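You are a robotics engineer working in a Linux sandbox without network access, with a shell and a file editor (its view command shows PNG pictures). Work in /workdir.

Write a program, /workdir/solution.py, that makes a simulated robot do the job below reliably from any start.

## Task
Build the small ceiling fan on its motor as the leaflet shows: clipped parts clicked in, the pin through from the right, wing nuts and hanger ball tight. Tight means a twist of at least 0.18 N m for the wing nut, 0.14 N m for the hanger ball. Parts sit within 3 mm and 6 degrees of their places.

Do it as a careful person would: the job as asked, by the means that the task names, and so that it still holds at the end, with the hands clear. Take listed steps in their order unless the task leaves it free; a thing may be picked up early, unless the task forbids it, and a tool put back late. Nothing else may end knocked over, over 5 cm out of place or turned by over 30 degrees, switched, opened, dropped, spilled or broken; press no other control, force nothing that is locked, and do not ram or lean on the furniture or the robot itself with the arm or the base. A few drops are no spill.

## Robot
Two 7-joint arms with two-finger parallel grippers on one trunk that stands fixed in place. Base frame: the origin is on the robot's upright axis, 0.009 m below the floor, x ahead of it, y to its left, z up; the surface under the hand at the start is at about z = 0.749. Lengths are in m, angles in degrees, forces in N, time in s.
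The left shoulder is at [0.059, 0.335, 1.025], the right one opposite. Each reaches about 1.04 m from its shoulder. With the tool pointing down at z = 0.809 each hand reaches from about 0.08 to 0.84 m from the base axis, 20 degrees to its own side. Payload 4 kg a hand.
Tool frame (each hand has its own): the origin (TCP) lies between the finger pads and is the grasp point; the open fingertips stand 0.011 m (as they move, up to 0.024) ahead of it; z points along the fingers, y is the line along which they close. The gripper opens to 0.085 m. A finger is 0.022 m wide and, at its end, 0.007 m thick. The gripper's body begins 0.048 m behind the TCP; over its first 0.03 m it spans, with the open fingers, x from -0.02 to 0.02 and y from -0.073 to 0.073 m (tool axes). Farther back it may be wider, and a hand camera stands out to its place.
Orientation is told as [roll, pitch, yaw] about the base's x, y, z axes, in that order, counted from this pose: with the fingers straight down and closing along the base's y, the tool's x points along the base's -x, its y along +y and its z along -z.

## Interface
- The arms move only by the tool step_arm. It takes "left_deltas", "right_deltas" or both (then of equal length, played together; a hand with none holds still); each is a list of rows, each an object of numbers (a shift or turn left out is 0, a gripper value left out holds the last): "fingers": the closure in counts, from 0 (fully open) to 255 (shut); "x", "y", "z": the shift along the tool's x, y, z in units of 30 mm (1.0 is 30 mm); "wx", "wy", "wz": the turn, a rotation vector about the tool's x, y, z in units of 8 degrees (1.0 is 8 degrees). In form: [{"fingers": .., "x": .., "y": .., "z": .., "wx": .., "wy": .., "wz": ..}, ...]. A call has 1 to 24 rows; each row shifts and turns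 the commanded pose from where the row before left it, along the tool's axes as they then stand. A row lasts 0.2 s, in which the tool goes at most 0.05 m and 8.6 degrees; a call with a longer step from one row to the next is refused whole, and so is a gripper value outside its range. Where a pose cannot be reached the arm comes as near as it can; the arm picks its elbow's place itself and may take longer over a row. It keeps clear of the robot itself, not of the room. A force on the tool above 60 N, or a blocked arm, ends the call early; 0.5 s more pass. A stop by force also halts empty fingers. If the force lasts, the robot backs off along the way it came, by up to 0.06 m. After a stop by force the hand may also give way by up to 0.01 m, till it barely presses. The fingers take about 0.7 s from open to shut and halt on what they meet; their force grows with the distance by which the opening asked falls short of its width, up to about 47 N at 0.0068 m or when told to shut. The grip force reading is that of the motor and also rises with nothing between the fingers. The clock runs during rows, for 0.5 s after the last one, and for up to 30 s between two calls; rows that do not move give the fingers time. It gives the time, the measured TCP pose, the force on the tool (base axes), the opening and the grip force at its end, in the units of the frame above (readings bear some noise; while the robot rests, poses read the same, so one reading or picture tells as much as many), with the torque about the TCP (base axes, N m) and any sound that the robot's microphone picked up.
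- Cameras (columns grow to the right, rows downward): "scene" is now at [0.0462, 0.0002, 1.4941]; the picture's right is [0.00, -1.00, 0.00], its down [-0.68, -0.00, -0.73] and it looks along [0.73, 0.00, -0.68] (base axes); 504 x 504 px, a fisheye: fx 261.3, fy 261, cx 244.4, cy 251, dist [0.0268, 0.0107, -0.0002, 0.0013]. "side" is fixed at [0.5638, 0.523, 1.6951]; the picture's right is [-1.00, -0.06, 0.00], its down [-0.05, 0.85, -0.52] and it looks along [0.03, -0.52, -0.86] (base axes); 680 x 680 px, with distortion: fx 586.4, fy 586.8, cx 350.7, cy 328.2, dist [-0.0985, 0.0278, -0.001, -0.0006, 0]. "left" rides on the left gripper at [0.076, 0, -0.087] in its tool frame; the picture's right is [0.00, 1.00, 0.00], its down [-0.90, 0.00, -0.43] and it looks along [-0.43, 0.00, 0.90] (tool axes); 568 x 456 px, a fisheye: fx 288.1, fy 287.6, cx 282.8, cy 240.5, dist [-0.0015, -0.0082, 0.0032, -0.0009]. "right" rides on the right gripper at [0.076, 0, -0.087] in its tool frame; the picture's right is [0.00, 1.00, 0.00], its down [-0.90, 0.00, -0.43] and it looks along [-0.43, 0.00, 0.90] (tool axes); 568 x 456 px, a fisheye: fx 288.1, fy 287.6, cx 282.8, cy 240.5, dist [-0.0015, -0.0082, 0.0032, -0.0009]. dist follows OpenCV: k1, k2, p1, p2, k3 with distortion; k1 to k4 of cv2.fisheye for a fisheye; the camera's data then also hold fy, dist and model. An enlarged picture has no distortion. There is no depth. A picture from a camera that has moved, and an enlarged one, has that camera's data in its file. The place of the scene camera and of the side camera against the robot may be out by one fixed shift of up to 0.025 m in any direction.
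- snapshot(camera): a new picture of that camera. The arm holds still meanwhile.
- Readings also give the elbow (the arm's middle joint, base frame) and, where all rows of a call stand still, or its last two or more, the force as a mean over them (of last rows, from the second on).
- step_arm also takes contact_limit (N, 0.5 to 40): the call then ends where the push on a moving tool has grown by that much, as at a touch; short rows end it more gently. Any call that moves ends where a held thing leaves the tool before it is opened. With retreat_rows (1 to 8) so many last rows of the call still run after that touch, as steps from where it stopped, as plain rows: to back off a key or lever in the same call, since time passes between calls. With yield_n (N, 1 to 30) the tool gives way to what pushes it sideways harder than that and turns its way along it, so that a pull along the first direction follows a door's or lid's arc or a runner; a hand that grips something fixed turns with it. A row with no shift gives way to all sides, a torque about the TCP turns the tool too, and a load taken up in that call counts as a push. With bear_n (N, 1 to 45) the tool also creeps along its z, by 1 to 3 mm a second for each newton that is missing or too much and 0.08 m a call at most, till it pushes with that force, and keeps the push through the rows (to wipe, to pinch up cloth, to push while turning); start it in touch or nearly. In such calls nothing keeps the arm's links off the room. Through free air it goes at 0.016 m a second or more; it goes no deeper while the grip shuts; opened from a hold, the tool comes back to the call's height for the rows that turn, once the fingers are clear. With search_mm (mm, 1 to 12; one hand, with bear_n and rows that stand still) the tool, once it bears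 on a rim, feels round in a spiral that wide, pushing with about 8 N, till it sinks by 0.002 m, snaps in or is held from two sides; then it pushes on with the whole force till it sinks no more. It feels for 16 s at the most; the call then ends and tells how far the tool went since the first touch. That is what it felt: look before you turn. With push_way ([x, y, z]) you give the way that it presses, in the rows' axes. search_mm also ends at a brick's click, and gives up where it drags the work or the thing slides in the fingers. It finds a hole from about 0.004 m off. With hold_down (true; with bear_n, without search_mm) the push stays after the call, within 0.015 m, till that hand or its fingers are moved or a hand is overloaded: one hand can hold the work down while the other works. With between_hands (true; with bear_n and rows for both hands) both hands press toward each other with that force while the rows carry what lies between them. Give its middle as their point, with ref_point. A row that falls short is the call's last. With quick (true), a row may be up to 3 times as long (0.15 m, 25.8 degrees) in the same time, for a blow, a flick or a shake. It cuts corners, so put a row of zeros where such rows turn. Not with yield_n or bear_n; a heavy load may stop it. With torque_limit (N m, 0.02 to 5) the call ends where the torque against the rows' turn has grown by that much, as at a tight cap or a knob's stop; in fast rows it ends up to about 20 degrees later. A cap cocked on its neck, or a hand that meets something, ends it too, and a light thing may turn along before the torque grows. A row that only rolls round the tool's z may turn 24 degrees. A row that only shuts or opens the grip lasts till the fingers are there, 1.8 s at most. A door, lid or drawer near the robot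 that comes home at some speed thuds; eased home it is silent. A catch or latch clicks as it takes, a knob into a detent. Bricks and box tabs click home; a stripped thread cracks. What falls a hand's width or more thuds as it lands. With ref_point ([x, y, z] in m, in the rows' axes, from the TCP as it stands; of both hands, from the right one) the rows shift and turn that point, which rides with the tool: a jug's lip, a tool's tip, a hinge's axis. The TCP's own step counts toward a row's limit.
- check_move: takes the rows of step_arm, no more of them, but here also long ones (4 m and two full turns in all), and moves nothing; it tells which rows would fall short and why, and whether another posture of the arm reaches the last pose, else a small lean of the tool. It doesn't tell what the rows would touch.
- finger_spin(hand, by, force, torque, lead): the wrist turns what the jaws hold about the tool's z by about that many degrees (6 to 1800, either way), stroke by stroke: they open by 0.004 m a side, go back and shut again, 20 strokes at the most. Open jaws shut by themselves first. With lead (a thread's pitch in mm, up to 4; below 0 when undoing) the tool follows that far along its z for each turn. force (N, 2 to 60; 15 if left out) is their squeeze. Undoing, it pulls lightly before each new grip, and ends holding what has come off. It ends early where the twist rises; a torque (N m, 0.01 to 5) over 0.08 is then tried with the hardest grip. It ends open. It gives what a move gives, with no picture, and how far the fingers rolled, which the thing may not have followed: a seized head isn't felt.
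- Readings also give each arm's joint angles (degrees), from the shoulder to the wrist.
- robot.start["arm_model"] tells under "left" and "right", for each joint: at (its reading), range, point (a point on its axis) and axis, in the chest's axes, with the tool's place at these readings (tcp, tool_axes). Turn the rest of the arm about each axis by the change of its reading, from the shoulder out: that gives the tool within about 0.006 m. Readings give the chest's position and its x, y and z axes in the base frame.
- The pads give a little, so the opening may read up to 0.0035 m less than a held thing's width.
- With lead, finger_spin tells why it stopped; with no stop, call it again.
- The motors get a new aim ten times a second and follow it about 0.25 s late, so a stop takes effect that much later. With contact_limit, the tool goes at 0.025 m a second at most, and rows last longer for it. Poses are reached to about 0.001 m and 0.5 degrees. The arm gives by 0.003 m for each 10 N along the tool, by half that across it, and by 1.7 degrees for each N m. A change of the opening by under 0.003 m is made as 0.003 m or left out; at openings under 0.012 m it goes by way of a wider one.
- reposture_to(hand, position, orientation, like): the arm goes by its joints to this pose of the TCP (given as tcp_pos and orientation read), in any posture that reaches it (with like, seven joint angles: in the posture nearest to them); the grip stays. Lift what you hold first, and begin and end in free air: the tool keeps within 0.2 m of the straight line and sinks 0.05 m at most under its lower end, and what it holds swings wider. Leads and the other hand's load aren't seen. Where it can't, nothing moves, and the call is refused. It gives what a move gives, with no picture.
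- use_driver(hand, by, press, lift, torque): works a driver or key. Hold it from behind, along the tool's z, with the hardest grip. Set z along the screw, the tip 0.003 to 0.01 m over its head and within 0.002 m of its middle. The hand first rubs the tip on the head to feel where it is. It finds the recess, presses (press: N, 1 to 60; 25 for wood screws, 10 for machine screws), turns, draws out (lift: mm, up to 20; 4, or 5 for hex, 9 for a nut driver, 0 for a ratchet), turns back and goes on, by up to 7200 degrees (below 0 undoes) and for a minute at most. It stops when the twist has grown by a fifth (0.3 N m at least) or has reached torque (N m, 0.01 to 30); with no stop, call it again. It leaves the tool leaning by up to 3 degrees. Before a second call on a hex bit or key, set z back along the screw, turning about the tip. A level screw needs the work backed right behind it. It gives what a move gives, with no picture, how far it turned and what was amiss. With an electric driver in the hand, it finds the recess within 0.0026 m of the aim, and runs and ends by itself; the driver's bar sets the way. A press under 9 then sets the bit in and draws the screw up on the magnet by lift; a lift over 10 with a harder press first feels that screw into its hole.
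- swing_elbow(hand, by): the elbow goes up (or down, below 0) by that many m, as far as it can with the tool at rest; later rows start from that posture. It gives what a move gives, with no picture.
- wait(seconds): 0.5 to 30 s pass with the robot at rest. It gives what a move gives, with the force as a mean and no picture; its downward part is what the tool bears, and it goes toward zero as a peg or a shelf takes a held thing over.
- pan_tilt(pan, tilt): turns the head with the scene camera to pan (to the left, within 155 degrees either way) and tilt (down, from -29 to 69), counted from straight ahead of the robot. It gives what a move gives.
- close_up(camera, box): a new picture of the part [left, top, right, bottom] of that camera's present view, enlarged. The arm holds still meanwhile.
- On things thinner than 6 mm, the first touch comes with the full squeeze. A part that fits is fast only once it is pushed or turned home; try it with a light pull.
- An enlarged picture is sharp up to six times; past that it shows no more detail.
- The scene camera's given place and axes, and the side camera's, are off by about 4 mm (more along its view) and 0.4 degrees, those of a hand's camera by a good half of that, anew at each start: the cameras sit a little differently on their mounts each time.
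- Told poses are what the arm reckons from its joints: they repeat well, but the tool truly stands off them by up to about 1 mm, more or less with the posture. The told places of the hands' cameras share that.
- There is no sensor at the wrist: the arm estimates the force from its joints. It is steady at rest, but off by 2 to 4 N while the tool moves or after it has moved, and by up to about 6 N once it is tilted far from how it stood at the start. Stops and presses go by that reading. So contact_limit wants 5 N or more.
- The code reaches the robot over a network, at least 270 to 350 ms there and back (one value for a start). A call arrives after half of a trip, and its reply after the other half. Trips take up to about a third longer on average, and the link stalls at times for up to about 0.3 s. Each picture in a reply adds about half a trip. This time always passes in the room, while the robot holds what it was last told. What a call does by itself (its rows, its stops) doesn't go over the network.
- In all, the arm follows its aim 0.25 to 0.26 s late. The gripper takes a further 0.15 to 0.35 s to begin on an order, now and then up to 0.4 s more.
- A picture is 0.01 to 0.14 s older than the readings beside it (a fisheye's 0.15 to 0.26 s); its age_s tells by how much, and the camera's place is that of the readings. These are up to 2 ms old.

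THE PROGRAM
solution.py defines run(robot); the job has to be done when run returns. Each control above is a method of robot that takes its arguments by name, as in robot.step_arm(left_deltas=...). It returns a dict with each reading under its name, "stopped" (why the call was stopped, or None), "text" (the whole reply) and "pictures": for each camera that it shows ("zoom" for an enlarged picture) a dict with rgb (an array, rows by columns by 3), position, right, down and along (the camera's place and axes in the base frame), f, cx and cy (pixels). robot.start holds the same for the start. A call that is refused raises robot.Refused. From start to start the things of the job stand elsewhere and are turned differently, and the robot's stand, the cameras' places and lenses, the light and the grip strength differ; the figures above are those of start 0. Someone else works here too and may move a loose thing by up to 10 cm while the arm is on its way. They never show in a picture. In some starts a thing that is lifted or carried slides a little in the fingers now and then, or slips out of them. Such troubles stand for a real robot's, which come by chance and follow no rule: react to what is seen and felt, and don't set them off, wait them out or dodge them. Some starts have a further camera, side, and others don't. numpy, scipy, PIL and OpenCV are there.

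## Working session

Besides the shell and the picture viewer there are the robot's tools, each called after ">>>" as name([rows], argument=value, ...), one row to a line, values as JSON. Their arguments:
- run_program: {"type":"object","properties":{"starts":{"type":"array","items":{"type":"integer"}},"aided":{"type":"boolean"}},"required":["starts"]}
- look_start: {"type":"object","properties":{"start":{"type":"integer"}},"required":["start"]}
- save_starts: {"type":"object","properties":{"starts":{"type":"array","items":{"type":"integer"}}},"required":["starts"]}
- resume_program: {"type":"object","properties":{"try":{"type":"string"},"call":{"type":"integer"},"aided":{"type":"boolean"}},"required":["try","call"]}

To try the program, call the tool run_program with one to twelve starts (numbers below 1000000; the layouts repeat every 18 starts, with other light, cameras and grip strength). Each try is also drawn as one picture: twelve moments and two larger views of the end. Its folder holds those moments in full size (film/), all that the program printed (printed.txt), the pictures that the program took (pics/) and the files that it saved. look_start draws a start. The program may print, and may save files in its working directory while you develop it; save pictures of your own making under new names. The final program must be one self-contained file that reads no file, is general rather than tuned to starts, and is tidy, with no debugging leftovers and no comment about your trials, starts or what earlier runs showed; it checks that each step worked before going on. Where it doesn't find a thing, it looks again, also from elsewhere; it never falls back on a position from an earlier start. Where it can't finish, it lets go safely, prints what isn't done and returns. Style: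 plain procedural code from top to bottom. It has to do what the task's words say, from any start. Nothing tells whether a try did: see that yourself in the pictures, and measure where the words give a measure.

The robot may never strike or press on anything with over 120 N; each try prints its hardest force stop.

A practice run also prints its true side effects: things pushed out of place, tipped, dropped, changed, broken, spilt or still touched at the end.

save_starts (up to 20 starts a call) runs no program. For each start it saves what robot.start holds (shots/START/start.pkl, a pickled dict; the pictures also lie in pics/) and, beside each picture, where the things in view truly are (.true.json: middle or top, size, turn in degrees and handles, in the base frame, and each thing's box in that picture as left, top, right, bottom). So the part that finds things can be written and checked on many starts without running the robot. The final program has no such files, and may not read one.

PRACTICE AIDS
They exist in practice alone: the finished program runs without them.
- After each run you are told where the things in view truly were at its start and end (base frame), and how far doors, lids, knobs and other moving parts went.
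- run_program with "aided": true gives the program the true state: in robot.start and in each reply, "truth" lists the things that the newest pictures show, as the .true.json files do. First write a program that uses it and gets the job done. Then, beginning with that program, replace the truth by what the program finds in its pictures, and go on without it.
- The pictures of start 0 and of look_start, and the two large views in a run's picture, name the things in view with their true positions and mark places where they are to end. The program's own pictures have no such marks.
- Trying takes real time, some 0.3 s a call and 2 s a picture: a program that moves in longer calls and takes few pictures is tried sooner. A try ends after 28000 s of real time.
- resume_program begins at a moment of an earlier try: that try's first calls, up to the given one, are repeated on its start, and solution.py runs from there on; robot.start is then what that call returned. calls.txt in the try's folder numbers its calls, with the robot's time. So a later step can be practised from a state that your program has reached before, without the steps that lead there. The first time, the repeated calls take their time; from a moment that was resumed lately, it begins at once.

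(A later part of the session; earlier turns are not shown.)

```bash
cd /workdir && cat dev/p7_plan.py
```

```text
# ---------------------------------------------------------------- the parts' seats

ROUND = [turn(Z * angle) for angle in range(0, 360, 15)]

# In the leaflet's order: the part's place (on the motor, or on each of its arms), the turns that make no
# difference, how far before that place the part begins to go on, and how far before it the hand lets go.
SEATS = {
    "terminal block": (shift(-26), ROUND[::12], 6, 2),
    "capacitor": (shift(26), ROUND[::12], 6, 2),
    "blade": (shift(), ROUND[:1], 21, 0),
    "clamp": (shift(0, 0, 4.9), ROUND[::12], 16, 0),
    "wing nut": (shift(0, 0, 10.9), ROUND, 10, 5.2),
    "downrod": (shift(), ROUND[::12], 32, 0),
    "pin": (shift(0, -8.55, 18.8) @ turn(Z * 90), [turn(X * angle) for angle in span(30)], 30, 7),
    "yoke cover": (shift(), ROUND, 126, 0),
    "canopy": (shift(0, 0, 55.5), ROUND, 71, 0),
    "hanger ball": (shift(0, 0, 110.8), ROUND, 14.5, 5.5),
}
ON_ROD = ("yoke cover", "canopy", "hanger ball")


def fitted_things():
    return [thing for thing in STATE["things"] if thing["fitted"]]


def taken_seats(name):
    return [thing["pose"] for thing in fitted_things() if thing["name"] == name]


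def free_seats(name):
    (seat, turns), taken = SEATS[name][:2], taken_seats(name)
    seats = [STATE["motor"] @ base @ seat for base in (ARMS if PARTS[name]["count"] == 4 else [np.eye(4)])]
    return [seat @ twist for seat in seats if all(gap(seat, pose)[0] > 30 for pose in taken) for twist in turns]


def way_out(name):
    """The direction from which the part comes to its seat."""
    return -STATE["motor"][:3, 1] if name == "pin" else Z


def nearest_seat(thing):
    """The seat, and how far the thing has yet to go in to it: infinitely far unless it is in line."""
    pose, way = settled(thing["name"], thing["pose"]), way_out(thing["name"])
    seat = min(free_seats(thing["name"]), key=lambda seat: sum(gap(seat, pose)))
    offset = (pose - seat)[:3, 3]
    in_line = np.linalg.norm(np.cross(offset, way)) < 3 and offset @ way > -3 and gap(seat, pose)[1] < 12
    return seat, offset @ way if in_line else np.inf


def blade_points(seats):
    return np.concatenate([np.zeros((0, 3)), *(cloud_of("blade", seat) for seat in seats)])


def neighbours(thing):
    """The loose things that lie close by this one, the nearest first."""
    own = KDTree(cloud_of(thing["name"], thing["pose"]))
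    gaps = [(rival, own.query(cloud_of(rival["name"], rival["pose"]))[0].min()) for rival in all_but(thing)]
    return [rival for rival, distance in sorted(gaps, key=second) if distance < 25 and not rival["fitted"]]


def covered(thing, seats, margin=20):
    """Whether blades on these seats would stand over the thing."""
    points = cloud_of(thing["name"], thing["pose"])
    return np.any(height_map(blade_points(seats), margin)(points) > points[:, 2] + 15)


# ---------------------------------------------------------------- choosing grips

def resting_places(thing, rests, count):
    """Poses in which the thing could be put down on the open bench, clear of the fan's blades."""
    name, floor, random = thing["name"], STATE["bench"][2, 3], STATE["random"]
    points = obstacles(all_but(thing))
    fan = blade_points(STATE["motor"] @ ARMS)
    heights = height_map(points, 8) if name == "blade" else height_map(np.concatenate([points, fan]), 35)
    places, outline = [], PARTS[name]["model"]["cloud"][::9]
    for _ in range(30 * count):
        local = (shift(random.uniform(-180, 230), random.uniform(-520, 520)) @ turn(Z * random.uniform(0, 360))
                 @ rests[random.integers(len(rests))])
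        on_bench = moved(local, outline)[:, 0].min() > -222
        if on_bench and heights(moved(STATE["bench"] @ local, outline)).max() < floor + 1:
            places.append(STATE["bench"] @ local)
            if len(places) == count:
                break
    return places


def makeshift_grips(name, pose):
    """Grips from all sides on a small part just as it lies, or on an end of it; the more askew, the dearer."""
    holds = []
    for spin in np.arange(0, 180, 15) + heading(pose[:3, np.abs(pose[2, :3]).argmin()]):
        frame = inverse(pose) @ shift(*middle_of(name, pose)) @ turn(Z * spin)
        cloud = cloud_of(name, inverse(frame))
        for end, leans in ((0, span(65, 13)), (1, (39, 52, 65)), (-1, (-39, -52, -65))):
            utmost = np.max(end * cloud[:, 0])
            points = cloud[end * cloud[:, 0] > utmost - 8]
            patches = [points[side * points[:, 1] > (side * points[:, 1]).max() - 0.7] for side in (1, -1)]
            a, b = (np.r_[patch[:, :2].mean(0), np.percentile(patch[:, 2], 70)] for patch in patches)
            anchor, cost = frame @ shift(*(a + b)[:2] / 2, min(a[2], b[2])), 1 + np.hypot(*(a - b)[::2]) / 3
            if end * (a + b)[0] / 2 > utmost - 6:
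                holds += grips(anchor, round(np.ptp(points[:, 1])), leans, (3.5,), (0,), cost + 4 * abs(end), False)
    return holds


def lift_off_bench(poses, width):
    """How much these tool poses must be raised for the gripper to clear the bench."""
    boxes, up = gripper_boxes(width), poses[..., 2, :3].copy()
    up[..., 1] = -abs(up[..., 1])
    lowest = (np.maximum(up, 0) @ boxes[:, 0::2].T + np.minimum(up, 0) @ boxes[:, 1::2].T).min(-1)
    return np.maximum(STATE["bench"][2, 3] - 0.3 - lowest - poses[..., 2, 3], 0)


def over_bench(pose, width):
    return shift(0, 0, lift_off_bench(pose, width)) @ pose


def best_access(points, pose, width, ways):
    """The cost, the direction of approach and the opening with which the gripper best gets to the pose."""
    near = [np.linalg.norm(points - moved(pose, -back * Z), axis=1) < 190 for back in (70, HAND)]
    best, points = (np.inf, None, None), points[np.any(near, 0)]
    for spare in (14, 7):
        jaw = min(width + spare, 85)
        for way in ways:
            free = spare / 2
            for back, up in ((0, 0), (10, 0), (25, 0), (45, 0), (70, 0), (55, 20), (55, 45)):
                free = room(points, shift(*way * back + Z * up) @ pose, jaw, free) if free > 0.3 else 0
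            if free > 3:
                return 0, way, jaw
            if free > 0.3 and 3 / free - 1 < best[0]:
                best = (3 / free - 1, way, jaw)
    return best


def grip_costs(name, places, final, holds):
    """For each place (rows) and each hand and grip (columns): the costs of taking the part and of leaving it."""
    poses = places[:, None] @ holds["pose"]
    lifts, leans = np.zeros(poses.shape[:2]), between(poses[..., :3, 2], -Z)
    for width in np.unique(holds["width"]):
        lifts[:, holds["width"] == width] = lift_off_bench(poses[:, holds["width"] == width], width)
    possible = (leans < 68) & (lifts < 3)
    slants = between((poses[final] @ MOUNT)[..., :3, 3] - places[final, None, :3, 3], way_out(name))
    take, put, doubts = [], [], np.zeros(lifts.shape)
    for grasp in STATE["tried"]:
        doubts[0] += 5 * (np.linalg.norm((poses[0] - grasp) / [0.4, 0.4, 0.4, 40], axis=(1, 2)) < 1)
    for hand in STATE["hands"]:
        costs = np.full(lifts.shape, np.inf)
        costs[possible] = strain(hand, poses[possible]) + (leans[possible] / 50) ** 2
        take.append(costs + holds["cost"] + doubts + np.where(lifts < 1.5, 2 * lifts, np.inf))
        costs += 0.4 * lifts + np.linalg.norm(places[:, None, :3, 3] - places[0, :3, 3], axis=2) / 600
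        costs += (abs(between(places[:, :3, 2], Z) - 20) < 5)[:, None]
        costs[~holds["seats"] & (final[:, None] | (abs(poses[..., 2, 1]) > 0.15))] = np.inf
        costs[final] += (slants / 45) ** 2 + strain(hand, shift(*way_out(name) * SEATS[name][2]) @ poses[final])
        put.append(costs)
    return np.hstack(take), np.hstack(put)


def cheapest_route(take, put, final, direct):
    """The cost and the legs (from, column, to) of the cheapest way from place 0 to a final place."""
    onward = np.where(final, 0, np.inf)
    for _ in range(3):
        onward = np.where(final, 0, (take + (put + onward[:, None]).min(0)).min(1) + 3)
        onward[0] = np.inf
    legs, costs, place = [], [], 0
    while not final[place]:
        totals = take[place] + put + np.where(final & (not direct and not legs), np.inf, onward)[:, None]
        target, column = np.unravel_index(totals.argmin(), totals.shape)
        if np.isinf(totals.min()):
            return np.inf, []
        legs.append((place, column, target))
        costs.append(totals.min())
        place = target
    return costs[0], legs


def plan_over(thing, seats, stopovers, choice, direct):
    """The first move of the cheapest way to a seat with these grips; at stopovers the grip or hand is changed."""
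    name, around, access = thing["name"], obstacles(all_but(thing)), {}
    holds = {key: np.array([hold[key] for hold in choice]) for key in choice[0]}
    ends = [shift(*way_out(name) * SEATS[name][3]) @ seat for seat in seats]
    places = np.array([settled(name, thing["pose"]), *ends, *stopovers])
    final = np.repeat([False, True, False], [1, len(seats), len(stopovers)])
    take, put = grip_costs(name, places, final, holds)
    for _ in range(1500):
        cost, legs = cheapest_route(take, put, final, direct)
        if not legs:
            break
        stops = [(place, column % len(choice)) for start, column, end in legs for place in (start, end)]
        if all(stop in access for stop in stops):
            _, column, end = legs[0]
            return choice[column % len(choice)] | {
                "thing": thing, "hand": STATE["hands"][column // len(choice)], "cost": cost, "final": final[end],
                "take": access[stops[0]], "put": access[stops[1]], "place": [None, *seats, *stopovers][end]}
        for place, hold in set(stops) - set(access):
            pose = over_bench(places[place] @ holds["pose"][hold], holds["width"][hold])
            ways = [way_out(name)] if final[place] else [Z, -pose[:3, 2]]
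            ways += [] if place else [unit(-pose[:3, 2] * [1, 1, 0.3])]
            points = np.concatenate([around, cloud_of(name, places[place])])
            toll, *access[place, hold] = best_access(points, pose, holds["width"][hold], ways)
            take[place, hold::len(choice)] += toll
            put[place, hold::len(choice)] += toll
    return {"cost": np.inf}


def plan(thing, direct=True):
    """The next move for the thing: straight to its seat if that is easy, else by way of the open bench."""
    name, kind, pose = thing["name"], PARTS[thing["name"]], settled(thing["name"], thing["pose"])
    seats, rests = free_seats(name), kind["layings"]
    if name == "blade":
        if covered(thing, taken_seats(name), 5):
            return {"cost": np.inf}
        loose = [rival for rival in all_but(thing) if not rival["fitted"]]
        seats = [seat for seat in seats if not any(covered(rival, [seat]) for rival in loose)] or seats
    move = plan_over(thing, seats, [], kind["grips"], direct)
    if move["cost"] > 11:
        move = plan_over(thing, seats, resting_places(thing, rests, 300), kind["grips"], direct)
    if move["cost"] > 20 and kind["radius"] < 30:
        as_it_lies = shift(*-pose[:2, 3], -cloud_of(name, pose)[:, 2].min()) @ pose
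        rival = plan_over(thing, seats, resting_places(thing, [*rests, as_it_lies], 400),
                          kind["grips"] + makeshift_grips(name, pose), direct)
        move = min(move, rival, key=lambda move: move["cost"])
    note("plan", name, {key: move.get(key) for key in ("hand", "cost", "final", "seats", "width", "take", "put")})
    return move


def easiest(courses, costs, width, things):
    """The hand and the course of tool poses that suit best, among those that leave the gripper room."""
    costs = np.array([strain(hand, courses).mean(1) + costs + gap(tool(hand), courses[0, 0])[0] / 1000
                      for hand in STATE["hands"]])
    costs += STATE["random"].uniform(0, 0.5 * STATE["failures"], costs.shape)
    points = obstacles(things)
    near = np.linalg.norm(points - courses[..., :3, 3].mean((0, 1)), axis=1) < 250
    points = points[near | (points[:, 2] > STATE["bench"][2, 3] + 70)]
    for index in np.argsort(costs, None)[:np.isfinite(costs).sum()]:
        course = courses[index % len(courses)]
        if all(room(points, pose, width, 3) > 2 for pose in course):
            return STATE["hands"][index // len(courses)], course
    raise Failed("no hand gets there")


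def touches(face, leans, rolls=(0,)):
    """Tool poses in which the shut fingertips touch a face (a pose with z out of its middle), flat or by an edge."""
    tips = [turn(Y * lean) @ DOWN @ shift(aside, 0, -fingertip(0)) @ turn(Z * roll) for lean in leans for roll in rolls
            for aside in ([(6.8 if roll else 10.5) * np.sign(lean)] if lean else [0, 3, -3])]
    return np.concatenate([face @ spin @ tips for spin in ROUND])


def trail(name, pose, point, pull):
    """The poses that a part goes through while this point of it is drawn across the bench."""
    poses, count = [], int(np.linalg.norm(pull) / 5)
    for share in np.arange(count) / count:
        lever = (point + pull * share - middle_of(name, pose)) * [1, 1, 0]
        spin = np.cross(lever, pull / count) / (lever @ lever + (0.42 * PARTS[name]["radius"]) ** 2)
        pose = shift(*pull / count) @ about(point + pull * share, np.degrees(spin)) @ pose
        poses.append(pose)
    return poses


def pull_on(name, pose, hooked):
    """A random pull on the part, by its top or hooked behind it: where to touch, the pull and the part's poses."""
    random, cloud, floor = STATE["random"], cloud_of(name, pose), STATE["bench"][2, 3]
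    facing = turn(Z * random.uniform(0, 360))
    way = facing[:3, 0]
    pull = way * random.uniform(25, 70 + PARTS[name]["radius"])
    if hooked:
        middle = middle_of(name, pose)
        point = middle + way * (np.min((cloud - middle) @ way) - random.uniform(3, 16))
        return shift(*point[:2], floor + 4.5) @ facing, pull, trail(name, pose, middle, pull)
    for point in random.choice(cloud, (99, 2)).mean(1):
        nearby = cloud[np.linalg.norm((cloud - point)[:, :2], axis=1) < 5]
        if len(nearby) >= 20:
            break
    return shift(*point[:2], nearby[:, 2].max(initial=floor)) @ facing, pull, trail(name, pose, point, pull)


def plan_drag(thing):
    """A hand and a course on which its shut fingertips draw the thing to where it is easier to take.

    The hand turns as the thing would by itself, so it does not matter how well the fingertips cling to it.
    """
    name, start, floor, random, options = thing["name"], thing["pose"], STATE["bench"][2, 3], STATE["random"], []
    pose, points, small = settled(name, start), obstacles(all_but(thing)), PARTS[name]["radius"] < 30
    cloud, around, tall = cloud_of(name, pose), KDTree(points), KDTree(points[points[:, 2] > floor + 25, :2])
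    sparse = points[around.query_ball_point(middle_of(name, pose), PARTS[name]["radius"] + 110)[::10]]
    for hooked in random.random(800) < (1 if name == "wing nut" else 0.6 * small):
        face, pull, poses = pull_on(name, pose, hooked)
        outlines = [cloud_of(name, later)[::5] for later in poses]
        if (moved(inverse(STATE["bench"]), middle_of(name, poses[-1]))[0] < -200
                or any(around.query(outline + 4 * Z, distance_upper_bound=2)[0].min() < 2 for outline in outlines[1:])):
            continue
        motions = np.array(poses[::-4][::-1]) @ inverse(pose)
        free = (tip for tip in random.permutation(touches(face, span(60), (0, 90))) if room(sparse, tip, 0, 3) > 2)
        tips = [tip for tip, _ in zip(free, range(80))
                if not hooked or (3 < room(cloud, tip, 0) < 9 and min(abs(face[:3, 0] @ tip[:3, :2])) < 0.3)]
        if not tips:
            continue
        courses = np.array([[shift(0, 0, 40) @ tip @ shift(0, 0, -50), tip @ shift(0, 0, -50), tip @ shift(0, 0, -14),
                             tip, *motions @ tip] for tip in tips])
        try:
            hand, course = easiest(courses, between(courses[:, 0, :3, 2], -Z) / 30, 0, all_but(thing))
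        except Failed:
            continue
        clearance = min(tall.query(outlines[-1][:, :2])[0].min(), 60)
        options.append(((hand, course, poses[-1]), np.linalg.norm(pull) / 30 - clearance / 6 - 8 * hooked))
        if len(options) == 50:
            break
    if not options:
        raise Failed(f"the {name} can be neither taken nor drawn out")
    rated = []
    for option, cost in sorted(options, key=second)[:8 if small else 50]:
        thing["pose"] = option[2]
        rated.append((option, cost + min(plan(thing)["cost"], 60)))
    thing["pose"] = start
    note("drag options", len(options), sorted(round(cost) for _, cost in rated))
    return min(rated, key=second)[0]
```

```bash
cd /workdir && cat dev/t_take.py dev/t_drag2.py; sed -n 1,60p dev/x_util.py; cut -c1-150 runs/074_start733582/calls.txt | sed -n 520,640p
```

```text
from dv import *
exec(open('/workdir/dev/n2.py').read())
ck('064_start186431',1127); nuts=[t for t in STATE['things'] if t['name']=='wing nut']; STATE['things']=[t for t in STATE['things'] if t['name']!='wing nut']; STATE['tried']=[]; STATE['failures']=0
K=KDTree(obstacles(STATE['things'])); r=np.random.default_rng(int(sys.argv[1])); kind=PARTS['wing nut']; P=[t['pose'] for t in nuts] if sys.argv[1]=='0' else []
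while len(P)<45:
    p=STATE['bench']@turn(Z*r.uniform(0,360))@shift(r.uniform(70,150))@turn(Z*r.uniform(0,360))@kind['rests'][r.integers(3)]
    if K.query(cloud_of('wing nut',p))[0].min()>1.7: P.append(p)
for p in P:
    t=new_thing('wing nut',p,1); t0=time.time(); a=takeable(t,kind['grips']+makeshift_grips('wing nut',p)); b=takeable(t,kind['grips']+makeshift2('wing nut',p)) if a>25 else a
    print('%5.0f %5.0f'%(a,b),moved(inverse(STATE['bench']),middle_of('wing nut',p)).round(),'tilt %.0f'%between(p[:3,2],Z),'%.0fs'%(time.time()-t0),flush=True)
from dv import *
import dv
ck('064_start186431',1127); STATE['things']=[t for t in STATE['things'] if t['name']!='wing nut']; STATE['tried']=[]; STATE['failures']=0
out=[]; dv.note=lambda *a: out.append(a) if a[0]=='drag options' else None
for p in pickle.load(open('/workdir/my/hard_nuts.pkl','rb'))[int(sys.argv[1])::2]:
    t=new_thing('wing nut',p,1); t0=time.time(); out.clear()
    try: h,c,e=plan_drag(t); s='%s pull %s tipz %.0f'%(out[0][1:],moved(inverse(STATE['bench']),middle_of('wing nut',e)).round(),moved(inverse(STATE['bench']),moved(c[3],Z*fingertip(0)))[2])
    except Failed: s='none'
    print(moved(inverse(STATE['bench']),middle_of('wing nut',p)).round(),'tilt %.0f'%between(p[:3,2],Z),s,'%.0fs'%(time.time()-t0),flush=True)

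import pickle, time
np.set_printoptions(suppress=True, precision=2, linewidth=200)
def at(x,y,z,yaw=180,lean=(0,0,0)): return shift(x,y,z)@turn(lean)@turn(Z*yaw)@DOWN
def mv(h,T,st=45,an=8,quiet=False,**k):
    r=follow(h,glide(tool(h),T,st,an,way_round(h,T)),**k)
    if not quiet or gap(tool(h),T)[0]>4: print('mv',h,T[:3,3],'err',tool(h)[:3,3]-T[:3,3],'%.2f'%gap(tool(h),T)[1],read(h,'contact_force'),read(h,'joint angles').round(),r['stopped'] or '')
    return r
def extra(r): return {k:r[k] for k in r if k not in STATE['start'] and k not in('truth','pictures') and 'joints allow' not in k}
def show(h,r,tag=''): print(tag,r['stopped'],tool(h)[:3,3],read(h,'contact_force'),read(h,'torque'),'w%.1f'%opening(h),'t',r['clock'],extra(r))
def init(robot):
    STATE.update(robot=robot,start=robot.start,reading=robot.start)
    if 'arm_model' not in robot.start:
        STATE['start']=pickle.load(open('/workdir/shots/0/start.pkl','rb')); call('wait',seconds=0.5)
def small(v): return v|{'rgb':v['rgb'].round().astype(np.uint8)}
520 924.1 s close_up
521 925.4 s step_arm
522 927.0 s step_arm
523 929.1 s step_arm
524 930.3 s step_arm
525 931.7 s wait
526 932.0 s close_up
527 937.6 s step_arm
528 939.1 s step_arm
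529 940.5 s wait
530 940.8 s close_up
531 942.0 s step_arm
532 943.8 s step_arm
533 945.2 s step_arm
534 946.7 s step_arm
535 948.0 s wait
536 948.4 s close_up
537 952.7 s step_arm
538 954.3 s step_arm
539 955.6 s step_arm
540 956.9 s wait
541 957.3 s close_up
542 962.7 s step_arm
543 964.7 s step_arm
544 966.0 s wait
545 966.4 s close_up
546 988.9 s step_arm
547 991.0 s step_arm
548 992.3 s step_arm
549 993.7 s step_arm
550 995.0 s step_arm
551 996.9 s step_arm
552 1001.3 s step_arm
553 1003.1 s step_arm
554 1006.2 s step_arm
555 1009.0 s step_arm
556 1010.3 s step_arm
557 1011.6 s wait
558 1011.9 s close_up
559 1015.4 s step_arm
560 1016.8 s step_arm
561 1018.2 s wait
562 1018.5 s close_up
563 1023.7 s step_arm
564 1025.0 s step_arm
565 1026.4 s wait
566 1026.7 s close_up
567 1031.4 s step_arm
568 1032.7 s step_arm
569 1034.0 s wait
570 1034.3 s close_up
571 1046.4 s step_arm
572 1047.6 s step_arm
573 1048.9 s wait
574 1049.2 s close_up
575 1053.8 s step_arm
576 1055.1 s step_arm
577 1056.5 s wait
578 1056.7 s close_up
579 1069.6 s step_arm
580 1071.6 s step_arm
581 1072.9 s wait
582 1073.2 s close_up
583 1078.0 s step_arm
584 1079.2 s step_arm
585 1080.5 s wait
586 1080.9 s close_up
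587 1090.3 s step_arm
588 1091.5 s step_arm
589 1092.8 s wait
590 1093.2 s close_up
591 1095.3 s step_arm
592 1096.5 s step_arm
593 1097.8 s wait
594 1098.1 s close_up
595 1100.0 s step_arm
596 1101.2 s step_arm
597 1102.5 s wait
598 1102.8 s close_up
599 1105.2 s step_arm
600 1106.5 s step_arm
601 1107.8 s wait
602 1108.1 s close_up
603 1110.1 s step_arm
604 1111.4 s step_arm
605 1112.7 s wait
606 1113.1 s close_up
607 1115.3 s step_arm
608 1116.5 s step_arm
609 1117.8 s wait
610 1118.2 s close_up
611 1120.5 s step_arm
612 1121.7 s step_arm
613 1123.0 s wait
614 1123.4 s close_up
615 1125.2 s step_arm
616 1126.4 s step_arm
617 1127.7 s wait
618 1128.1 s close_up
619 1130.0 s step_arm
620 1131.4 s step_arm
621 1132.7 s wait
622 1133.0 s close_up
623 1138.8 s step_arm
624 1141.8 s step_arm
625 1143.8 s step_arm
626 1149.1 s step_arm
627 1150.3 s step_arm
628 1151.7 s wait
629 1152.0 s close_up
630 1154.0 s step_arm
631 1155.3 s step_arm
632 1156.6 s wait
633 1156.9 s close_up
634 1159.1 s step_arm
635 1160.4 s step_arm
636 1161.7 s wait
637 1162.0 s close_up
638 1164.8 s step_arm
639 1166.0 s step_arm
640 1167.3 s wait
```

```bash
cd /workdir && sed -n 1205,1335p solution.py; sed -n 1674,1706p solution.py; sed -n 1792,1813p solution.py; sed -n 1990,2112p solution.py; grep -n '"blade"' -A3 solution.py | sed -n 1,30p
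```

```text
    STATE["correction"][hand] = correction
    return motor


def refit(thing, views, slack=(4, 4, 6, 6, 6, 6), scope=4.0):
    """Fits the thing anew to those of the views that show it, and gives the support."""
    name, middle = thing["name"], middle_of(thing["name"], thing["pose"])
    views = sorted((view for view in views if in_picture(view, project(view, middle))),
                   key=lambda view: np.linalg.norm(view["pose"][:3, 3] - middle))[:4] or views[:1]
    blockers = fixed_solids() + [solid_of(rival) for rival in all_but(thing)]
    thing["pose"], support = fit(PARTS[name]["model"], thing["pose"], views, slack, scope, blockers=blockers)
    return support


def settled(name, pose):
    """The pose, laid exactly into the rest that it is close to.

    A lying nut is levelled at its lower wing. The downrod stands only in slots, which run along the bench's x.
    """
    kind, middle, floor, dip = PARTS[name], middle_of(name, pose), STATE["bench"][2, 3], 0
    if name == "pin":
        back = Z if abs(pose[2, 0]) < 0.9 else -STATE["bench"][:3, 0]
        pose = pose @ turn(X * -heading(back @ pose[:3, [2, 1]]))
    if name == "downrod" and pose[2, 2] > 0.97:
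        pose = pose @ turn(Z * (heading(STATE["bench"][:3, 0]) - heading(pose[:3, 0])))
    if name in ON_ROD and abs(pose[2, 2]) < 0.9:
        pose = pose @ turn(Z * heading(-pose[2]))
    if name == "wing nut" and abs(pose[2, 2]) < 0.7 and abs(pose[2, 1]) < 0.5:
        pose, dip = pose @ turn(Z * heading(-pose[2])), min(18 * abs(pose[2, 1]), 4.8)
    for rest in kind["rests"] if name not in ("blade", "downrod") else ():
        up = pose[:3, :3] @ rest[2, :3]
        for perch in (0, kind["perch"]):
            rise = floor + perch + middle_of(name, rest)[2] - middle[2]
            if between(up, Z) < {"pin": 3, "wing nut": 13}.get(name, 8) and -4 < -rise < 2:
                return shift(0, 0, rise - dip * (abs(rest[2, 2]) < 0.1)) @ about(middle, swing(up, Z)) @ pose
    return afloat(name, shift(0, 0, -dip) @ pose)


def afloat(name, pose):
    """The pose, raised where the part would reach into the bench."""
    return shift(0, 0, max(STATE["bench"][2, 3] - cloud_of(name, pose)[:, 2].min(), 0)) @ pose


def turned_over(thing):
    return thing["pose"] @ about(PARTS[thing["name"]]["middle"], X * 180)


def mix_ups(name, pose):
    """The pose and those that are easily taken for it."""
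    if name == "wing nut" and pose[2, 2] > 0.9:
        return [pose @ spin for spin in ROUND[:12]]
    if name == "downrod" and pose[2, 2] < 0.9:
        return [pose @ about(72 * Z, X * flip) @ shift(0, 0, slide) @ spin
                for flip in (0, 180) for slide in span(18, 6) for spin in ROUND[:12:2]]
    return [pose]


def inspect(thing):
    """Measures a thing from two sides; it is struck off where it is not there."""
    name = thing["name"]
    thing["pose"] = expected = afloat(name, thing["pose"])
    middle, views, on_seat = middle_of(name, expected), look_twice(thing), np.isfinite(nearest_seat(thing)[1])
    evidence = evidence_for(name, views[0], all_but(thing)) * (not on_seat)
    thing["pose"], merit = recognise(name, views, evidence, project(views[0], middle), 12,
                                     cloud_of(name, expected)[:, 2].min(), mix_ups(name, expected))
    support = refit(thing, views, scope=2) * (1.6 if name == "yoke cover" and on_seat else 1)  # blue on blue is faint
    allowance = 0.06 * (name == "wing nut" and merit > 0.3)  # its faces mirror the bench, so its edges are faint
    if support + allowance < 0.36 and not thing["fast"]:
        pose, rival = recognise_tumbled(name, views, all_but(thing), middle)
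        if rival > support + 0.05 - allowance / 2:
            thing["pose"], support, allowance = pose, rival, 0
    if name in ("blade", "clamp") and thing["pose"][2, 2] < 0:
        thing["pose"] = turned_over(thing)
    if support + allowance < 0.25 and not thing["fast"]:
        STATE.update(things=all_but(thing), surveyed=False)
        raise Failed(f"the {name} is not where it was")
    thing["sure"] = np.linalg.norm(middle_of(name, thing["pose"]) - middle) < 15
    if thing["sure"] and name in ("capacitor", "terminal block") and not thing["fast"]:
        find_top(thing)


def find_top(thing):
    """Turns a block's pose so that its z points out of the face with the screws or the print."""
    strip = np.dstack([*np.meshgrid(np.linspace(-3.5, 3.5, 20), np.linspace(-11, 11, 60)), np.zeros((60, 20))])
    poses, votes = [thing["pose"], turned_over(thing)], [0.0, 0.0]
    for number, pose in enumerate(poses):
        top, normal, hand = pose @ shift(*2 * PARTS[thing["name"]]["middle"]), pose[:3, 2], nearer_hand(pose[:3, 3])
        if normal[2] < -0.5:
            continue
        options = outlooks(thing, hand, moved(top, strip.reshape(-1, 3)[::7] * [1.7, 1.5, 1]), top[:3, 3], 230)
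        way, clarity = max(((way, normal @ sight - 2 * unseen - cost / 200) for way, cost, sight, unseen in options),
                           key=second)
        view = look(hand, top[:3, 3], 230, 30, way)
        tones = np.log(sample(view["rgb"], project(view, moved(top, strip))) + 8)[..., 2]
        pattern = np.mean(np.std(tones - ndimage.gaussian_filter1d(tones, 8, axis=0), axis=0))
        votes[number] = np.log(pattern / 0.07 + 0.01) * np.clip(clarity - 0.1, 0, 0.4)
    thing["pose"] = poses[int(np.argmax(votes))]


def confirmed(thing, views):
    """Measures a thing that was spotted in the views. A doubtful one has to stand up to a close look."""
    refit(thing, views)
    try:
        if thing["merit"] < 0.82:
            inspect(thing)
    except Failed:
        STATE["things"] = all_but(thing)
        return False
    return True


def survey():
    """Finds all loose things anew, looking from other sides too and following weaker leads while any is missing."""
    bearing, refuted = STATE["random"].uniform(90, 270), []
    for number, slant in enumerate((25 * (STATE["failures"] > 3) * (STATE["failures"] % 2), 30, -30)):
        direction = sightline(slant, bearing)
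        middle = STATE["bench"] @ shift(*STATE["random"].uniform([10, -30], [50, 30]))
        places = [moved(middle, [x * (-1) ** row, 400 - 225 * row, 0]) for row in range(5) for x in (-150, 0, 150)]
        views = [look(nearer_hand(place), place, 420, 190, direction) for place in places]
        if not number:
            STATE["leaflet"], _ = fit(LEAFLET, STATE["leaflet"] @ shift(-5), views, [15, 15, 0.01, 0.01, 0.01, 3], 20)
            STATE["things"] = [thing for thing in STATE["things"] if thing["fitted"] or nearest_seat(thing)[1] < np.inf]
        for effort in range(6):
            found = take_stock(views, refuted, effort > 0) if effort < 4 else suspects(views, refuted)
            STATE["things"] += found
            refuted += [lead for lead, thing in zip(map(dict, found), found) if not confirmed(thing, views)]
        if not any(missing(name, STATE["things"]) for name in PARTS):
            break
    STATE["surveyed"] = True


def pick(move):
    """Takes the thing, after a last look from close by, and lifts it."""
    thing, hand, width, (way, jaw) = move["thing"], move["hand"], move["width"], move["take"]
    name, planned = thing["name"], thing["pose"]
    grasp = over_bench(settled(name, planned) @ move["pose"], width)
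    thing["sure"] = False
    STATE["tried"].append(grasp)
    park(other(hand))
    travel(hand, shift(*way * 70) @ grasp, [shift(*way * 30) @ grasp], jaw)
    view = zoom(hand, pinch_point(grasp, width), frame_for(thing))
    support = refit(thing, [view], (2, 2, 0.4, 1, 1, 3), 3)
    if support < 0.22 or gap(thing["pose"], planned)[0] > 3 + STATE["failures"]:
        raise Failed(f"the {name} has moved")
    move["grasp"] = grasp = over_bench(settled(name, thing["pose"]) @ move["pose"], width)
    thing["pose"] = afloat(name, settled(name, thing["pose"]))
    reach(hand, shift(*way * 18) @ grasp, 0.6)
    if feel_toward(hand, grasp) < (2.3 if move["seats"] else 4):
        if gap(tool(hand), grasp)[0] > 0.8:
            sweep(hand, [grasp])
        fingers(hand, 0)
    if not max(width - (4.5 if move["seats"] else 30), 1.5) < opening(hand) < width + 3:
        fingers(hand, jaw)
        back_off(hand, way, 70)
        raise Failed(f"the fingers did not get hold of the {name}")
    off_middle = moved(inverse(tool(hand)), pinch_point(grasp, width))[1]
    move["pose"], STATE["load"] = inverse(thing["pose"]) @ tool(hand) @ shift(0, off_middle), move
    back_off(hand, way, 70 if way[2] < 0.99 else 45 if name == "downrod" else 25)
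    move["support"] = 0.35
    held = tool(hand) @ inverse(move["pose"])
    rolls = span(18, 9) if name == "wing nut" and abs(held[2, 2]) < 0.3 else ()  # it may still be rolled as it lay
    measure_load(move, zoom_on_load(move), 3, [held @ turn(Z * roll) for roll in rolls])


def drag(thing):
    """Draws a thing that cannot be taken across the bench. Fingertips that land on it press on it lightly."""
    thing["sure"] = False
    hand, (_, above, near, start, *onward), pose = plan_drag(thing)
    park(other(hand))
    travel(hand, above, width=0)
    reach(hand, near, 1)
    feel_toward(hand, shift(0, 0, 2) @ start, 6)
    left = feel_toward(hand, shift(0, 0, -3) @ start, 6)
    press = shift(0, 0, (tool(hand) - start)[2, 3] - 3 * (left > 1))
    follow(hand, path_through(hand, press @ [start, *onward], 5), contact_limit=25)
    thing.update(pose=pose, handled=True)
    back_off(hand, unit(0.2 * Z - tool(hand)[:3, 2]), 50)
    raise Failed(f"the {thing['name']} had to be drawn out first")


# ---------------------------------------------------------------- fitting the parts

TIGHT = 0.45  # N m, with room for the error of the torque reading
PECKS = [(0, 0), (1.5, 0), (-1.5, 0), (0, 1.5), (0, -1.5), (3, 0), (-3, 0)]


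    for view in look_twice(below["clamp"]):
        clamp, blade = (silhouette(view, [solid_of(below[name])]) for name in ("clamp", "blade"))
        masks = colour_masks(view)
        shares.append([masks["blue"][clamp].mean(), masks["wood"][blade & ~clamp].mean()])
    if np.max(shares, 0).min() < 0.45:
        for thing in below.values():
            thing.update(fitted=False, sure=False)
        raise Failed("a clamp has come off its seat")


def carry(thing, direct=True):
    """Takes the thing to its seat, or to a place from which it can get there.

    Where no grip gets at it, it is drawn out, or a loose thing that hems it in is put elsewhere.
    """
    move = plan(thing, direct)
    if np.isinf(move["cost"]):
        rivals = neighbours(thing) if direct and STATE["failures"] % 2 and PARTS[thing["name"]]["radius"] < 30 else []
        if not rivals:
            return drag(thing)
        thing["sure"] = False
        inspect(rivals[0])
        return carry(rivals[0], direct=False)
    move["goal"] = move["place"] @ move["pose"]
    move["sway"] = rod_sway() if move["final"] and thing["name"] in ON_ROD else 0
    if move["final"] and thing["name"] == "wing nut":
        check_clamp(move["place"])
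    pick(move)
    thing["handled"] = True
    if move["final"]:
        mount(move)
    else:
        set_down(move, move["place"], *move["put"])


def advance(name):
    """Takes the next small step toward having one more part of this name fitted."""
    loose = [thing for thing in STATE["things"] if not thing["fitted"]]
    due = [thing for thing in loose if thing["name"] == name]
    if name == "blade" and STATE["failures"] < 6:
        in_the_way = [thing for thing in loose if covered(thing, free_seats(name))]
        due = [thing for thing in in_the_way if thing["name"] != name] or in_the_way or due
    if STATE["load"]:
        return put_back(STATE["load"])
    if not STATE["surveyed"]:
        return survey()
    if not due:
        STATE["surveyed"] = False
        raise Failed(f"no {name} is to be seen")
    thing = min(due, key=lambda thing: (not thing["handled"], gap(thing["pose"], STATE["motor"])[0]))
    if not thing["sure"]:
        return inspect(thing)
    if thing["name"] != name:
        return carry(thing, direct=False)
    seat, distance = nearest_seat(thing)
    if thing["fast"] and distance > 2.5:
        thing.update(sure=False, fast=np.isinf(distance))
        raise Failed(f"the {name} is not home")
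    if thing["fast"] or (name not in FASTENINGS and distance < 2):
        thing.update(pose=seat, fitted=True)
        STATE.update(failures=0, tried=[])
    elif name in FASTENINGS and distance < SEATS[name][2] - 1:
        thing["sure"] = False
        FASTENINGS[name](thing)
        thing.update(fast=True, pose=nearest_seat(thing)[0])
    else:
        carry(thing)


def prepare():
    """Finds the motor and learns which hands can work on it."""
    for hand in HANDS:
        park(hand)
    view, motors = find_motor(), {}
    for hand in HANDS[::-1]:
        try:
            motors[hand] = measure_motor(hand)
        except Failed as failure:
            print(f"The {hand} arm is left out: {failure}.")
    if not motors:
        raise Failed("neither hand could measure the motor")
    set_motor(np.mean(list(motors.values()), 0))
    STATE.update(hands=list(motors), leaflet=match_leaflet(view))


def undone():
    return [name for name in SEATS for _ in range(missing(name, fitted_things()))]


def attempt(action, *arguments):
    """Does the action or counts a setback; every fourth setback calls for a new survey."""
    try:
        action(*arguments)
    except (Failed, STATE["robot"].Refused) as failure:
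        print(f"Setback: {failure}.")
        STATE["failures"] += 1
        STATE["surveyed"] &= STATE["failures"] % 4 > 0


def assemble():
    """Works till the fan is built or one part has had too many setbacks; ends with the hands empty and clear."""
    for _ in range(600):
        if not undone() or STATE["failures"] >= 14:
            break
        if STATE["hands"]:
            attempt(advance, undone()[0])
        else:
            attempt(prepare)
    if STATE["load"]:
        attempt(put_back, STATE["load"])
    if STATE["load"]:
        attempt(lay_down, STATE["load"]["hand"])
    for hand in HANDS:
        attempt(park, hand)
    print(f"Not done: {', '.join(undone())}." if undone() else "The fan is built.")


def run(robot):
    STATE.clear()
    STATE.update(robot=robot, start=robot.start, reading=robot.start, things=[], load=None, hands=[], heard="",
                 failures=0, tried=[], surveyed=False, greens={}, correction={hand: np.eye(4) for hand in HANDS},
                 random=np.random.default_rng(0))
    assemble()
458:    "blade": part(
459-        blade_shape(), "wood", 4, [turn(X * -6)], perch=8,
460-        holds=[hold for x in (17, 0, -14)
461-               for hold in grips(shift(x, 0, 4.5), 44, span(50), (3, 4, 8), cost=(17 - x) / 40)]
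--
960:    for names in (["blade"], ["yoke cover", "canopy"], ["clamp", "downrod"], ["hanger ball", "capacitor"],
961-                  ["terminal block"], ["pin"], ["wing nut"]):
962-        seen = [new_thing(name, pose, merit) for name in names if missing(name, things)
963-                for view in views for pose, merit in spot(name, view, things, keen)]
--
1234:    for rest in kind["rests"] if name not in ("blade", "downrod") else ():
1235-        up = pose[:3, :3] @ rest[2, :3]
1236-        for perch in (0, kind["perch"]):
1237-            rise = floor + perch + middle_of(name, rest)[2] - middle[2]
--
1276:    if name in ("blade", "clamp") and thing["pose"][2, 2] < 0:
1277-        thing["pose"] = turned_over(thing)
1278-    if support + allowance < 0.25 and not thing["fast"]:
1279-        STATE.update(things=all_but(thing), surveyed=False)
--
1345:    "blade": (shift(), ROUND[:1], 21, 0),
1346-    "clamp": (shift(0, 0, 4.9), ROUND[::12], 16, 0),
1347-    "wing nut": (shift(0, 0, 10.9), ROUND, 10, 5.2),
1348-    "downrod": (shift(), ROUND[::12], 32, 0),
--
1386:    return np.concatenate([np.zeros((0, 3)), *(cloud_of("blade", seat) for seat in seats)])
1387-
1388-
1389-def neighbours(thing):
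--
```

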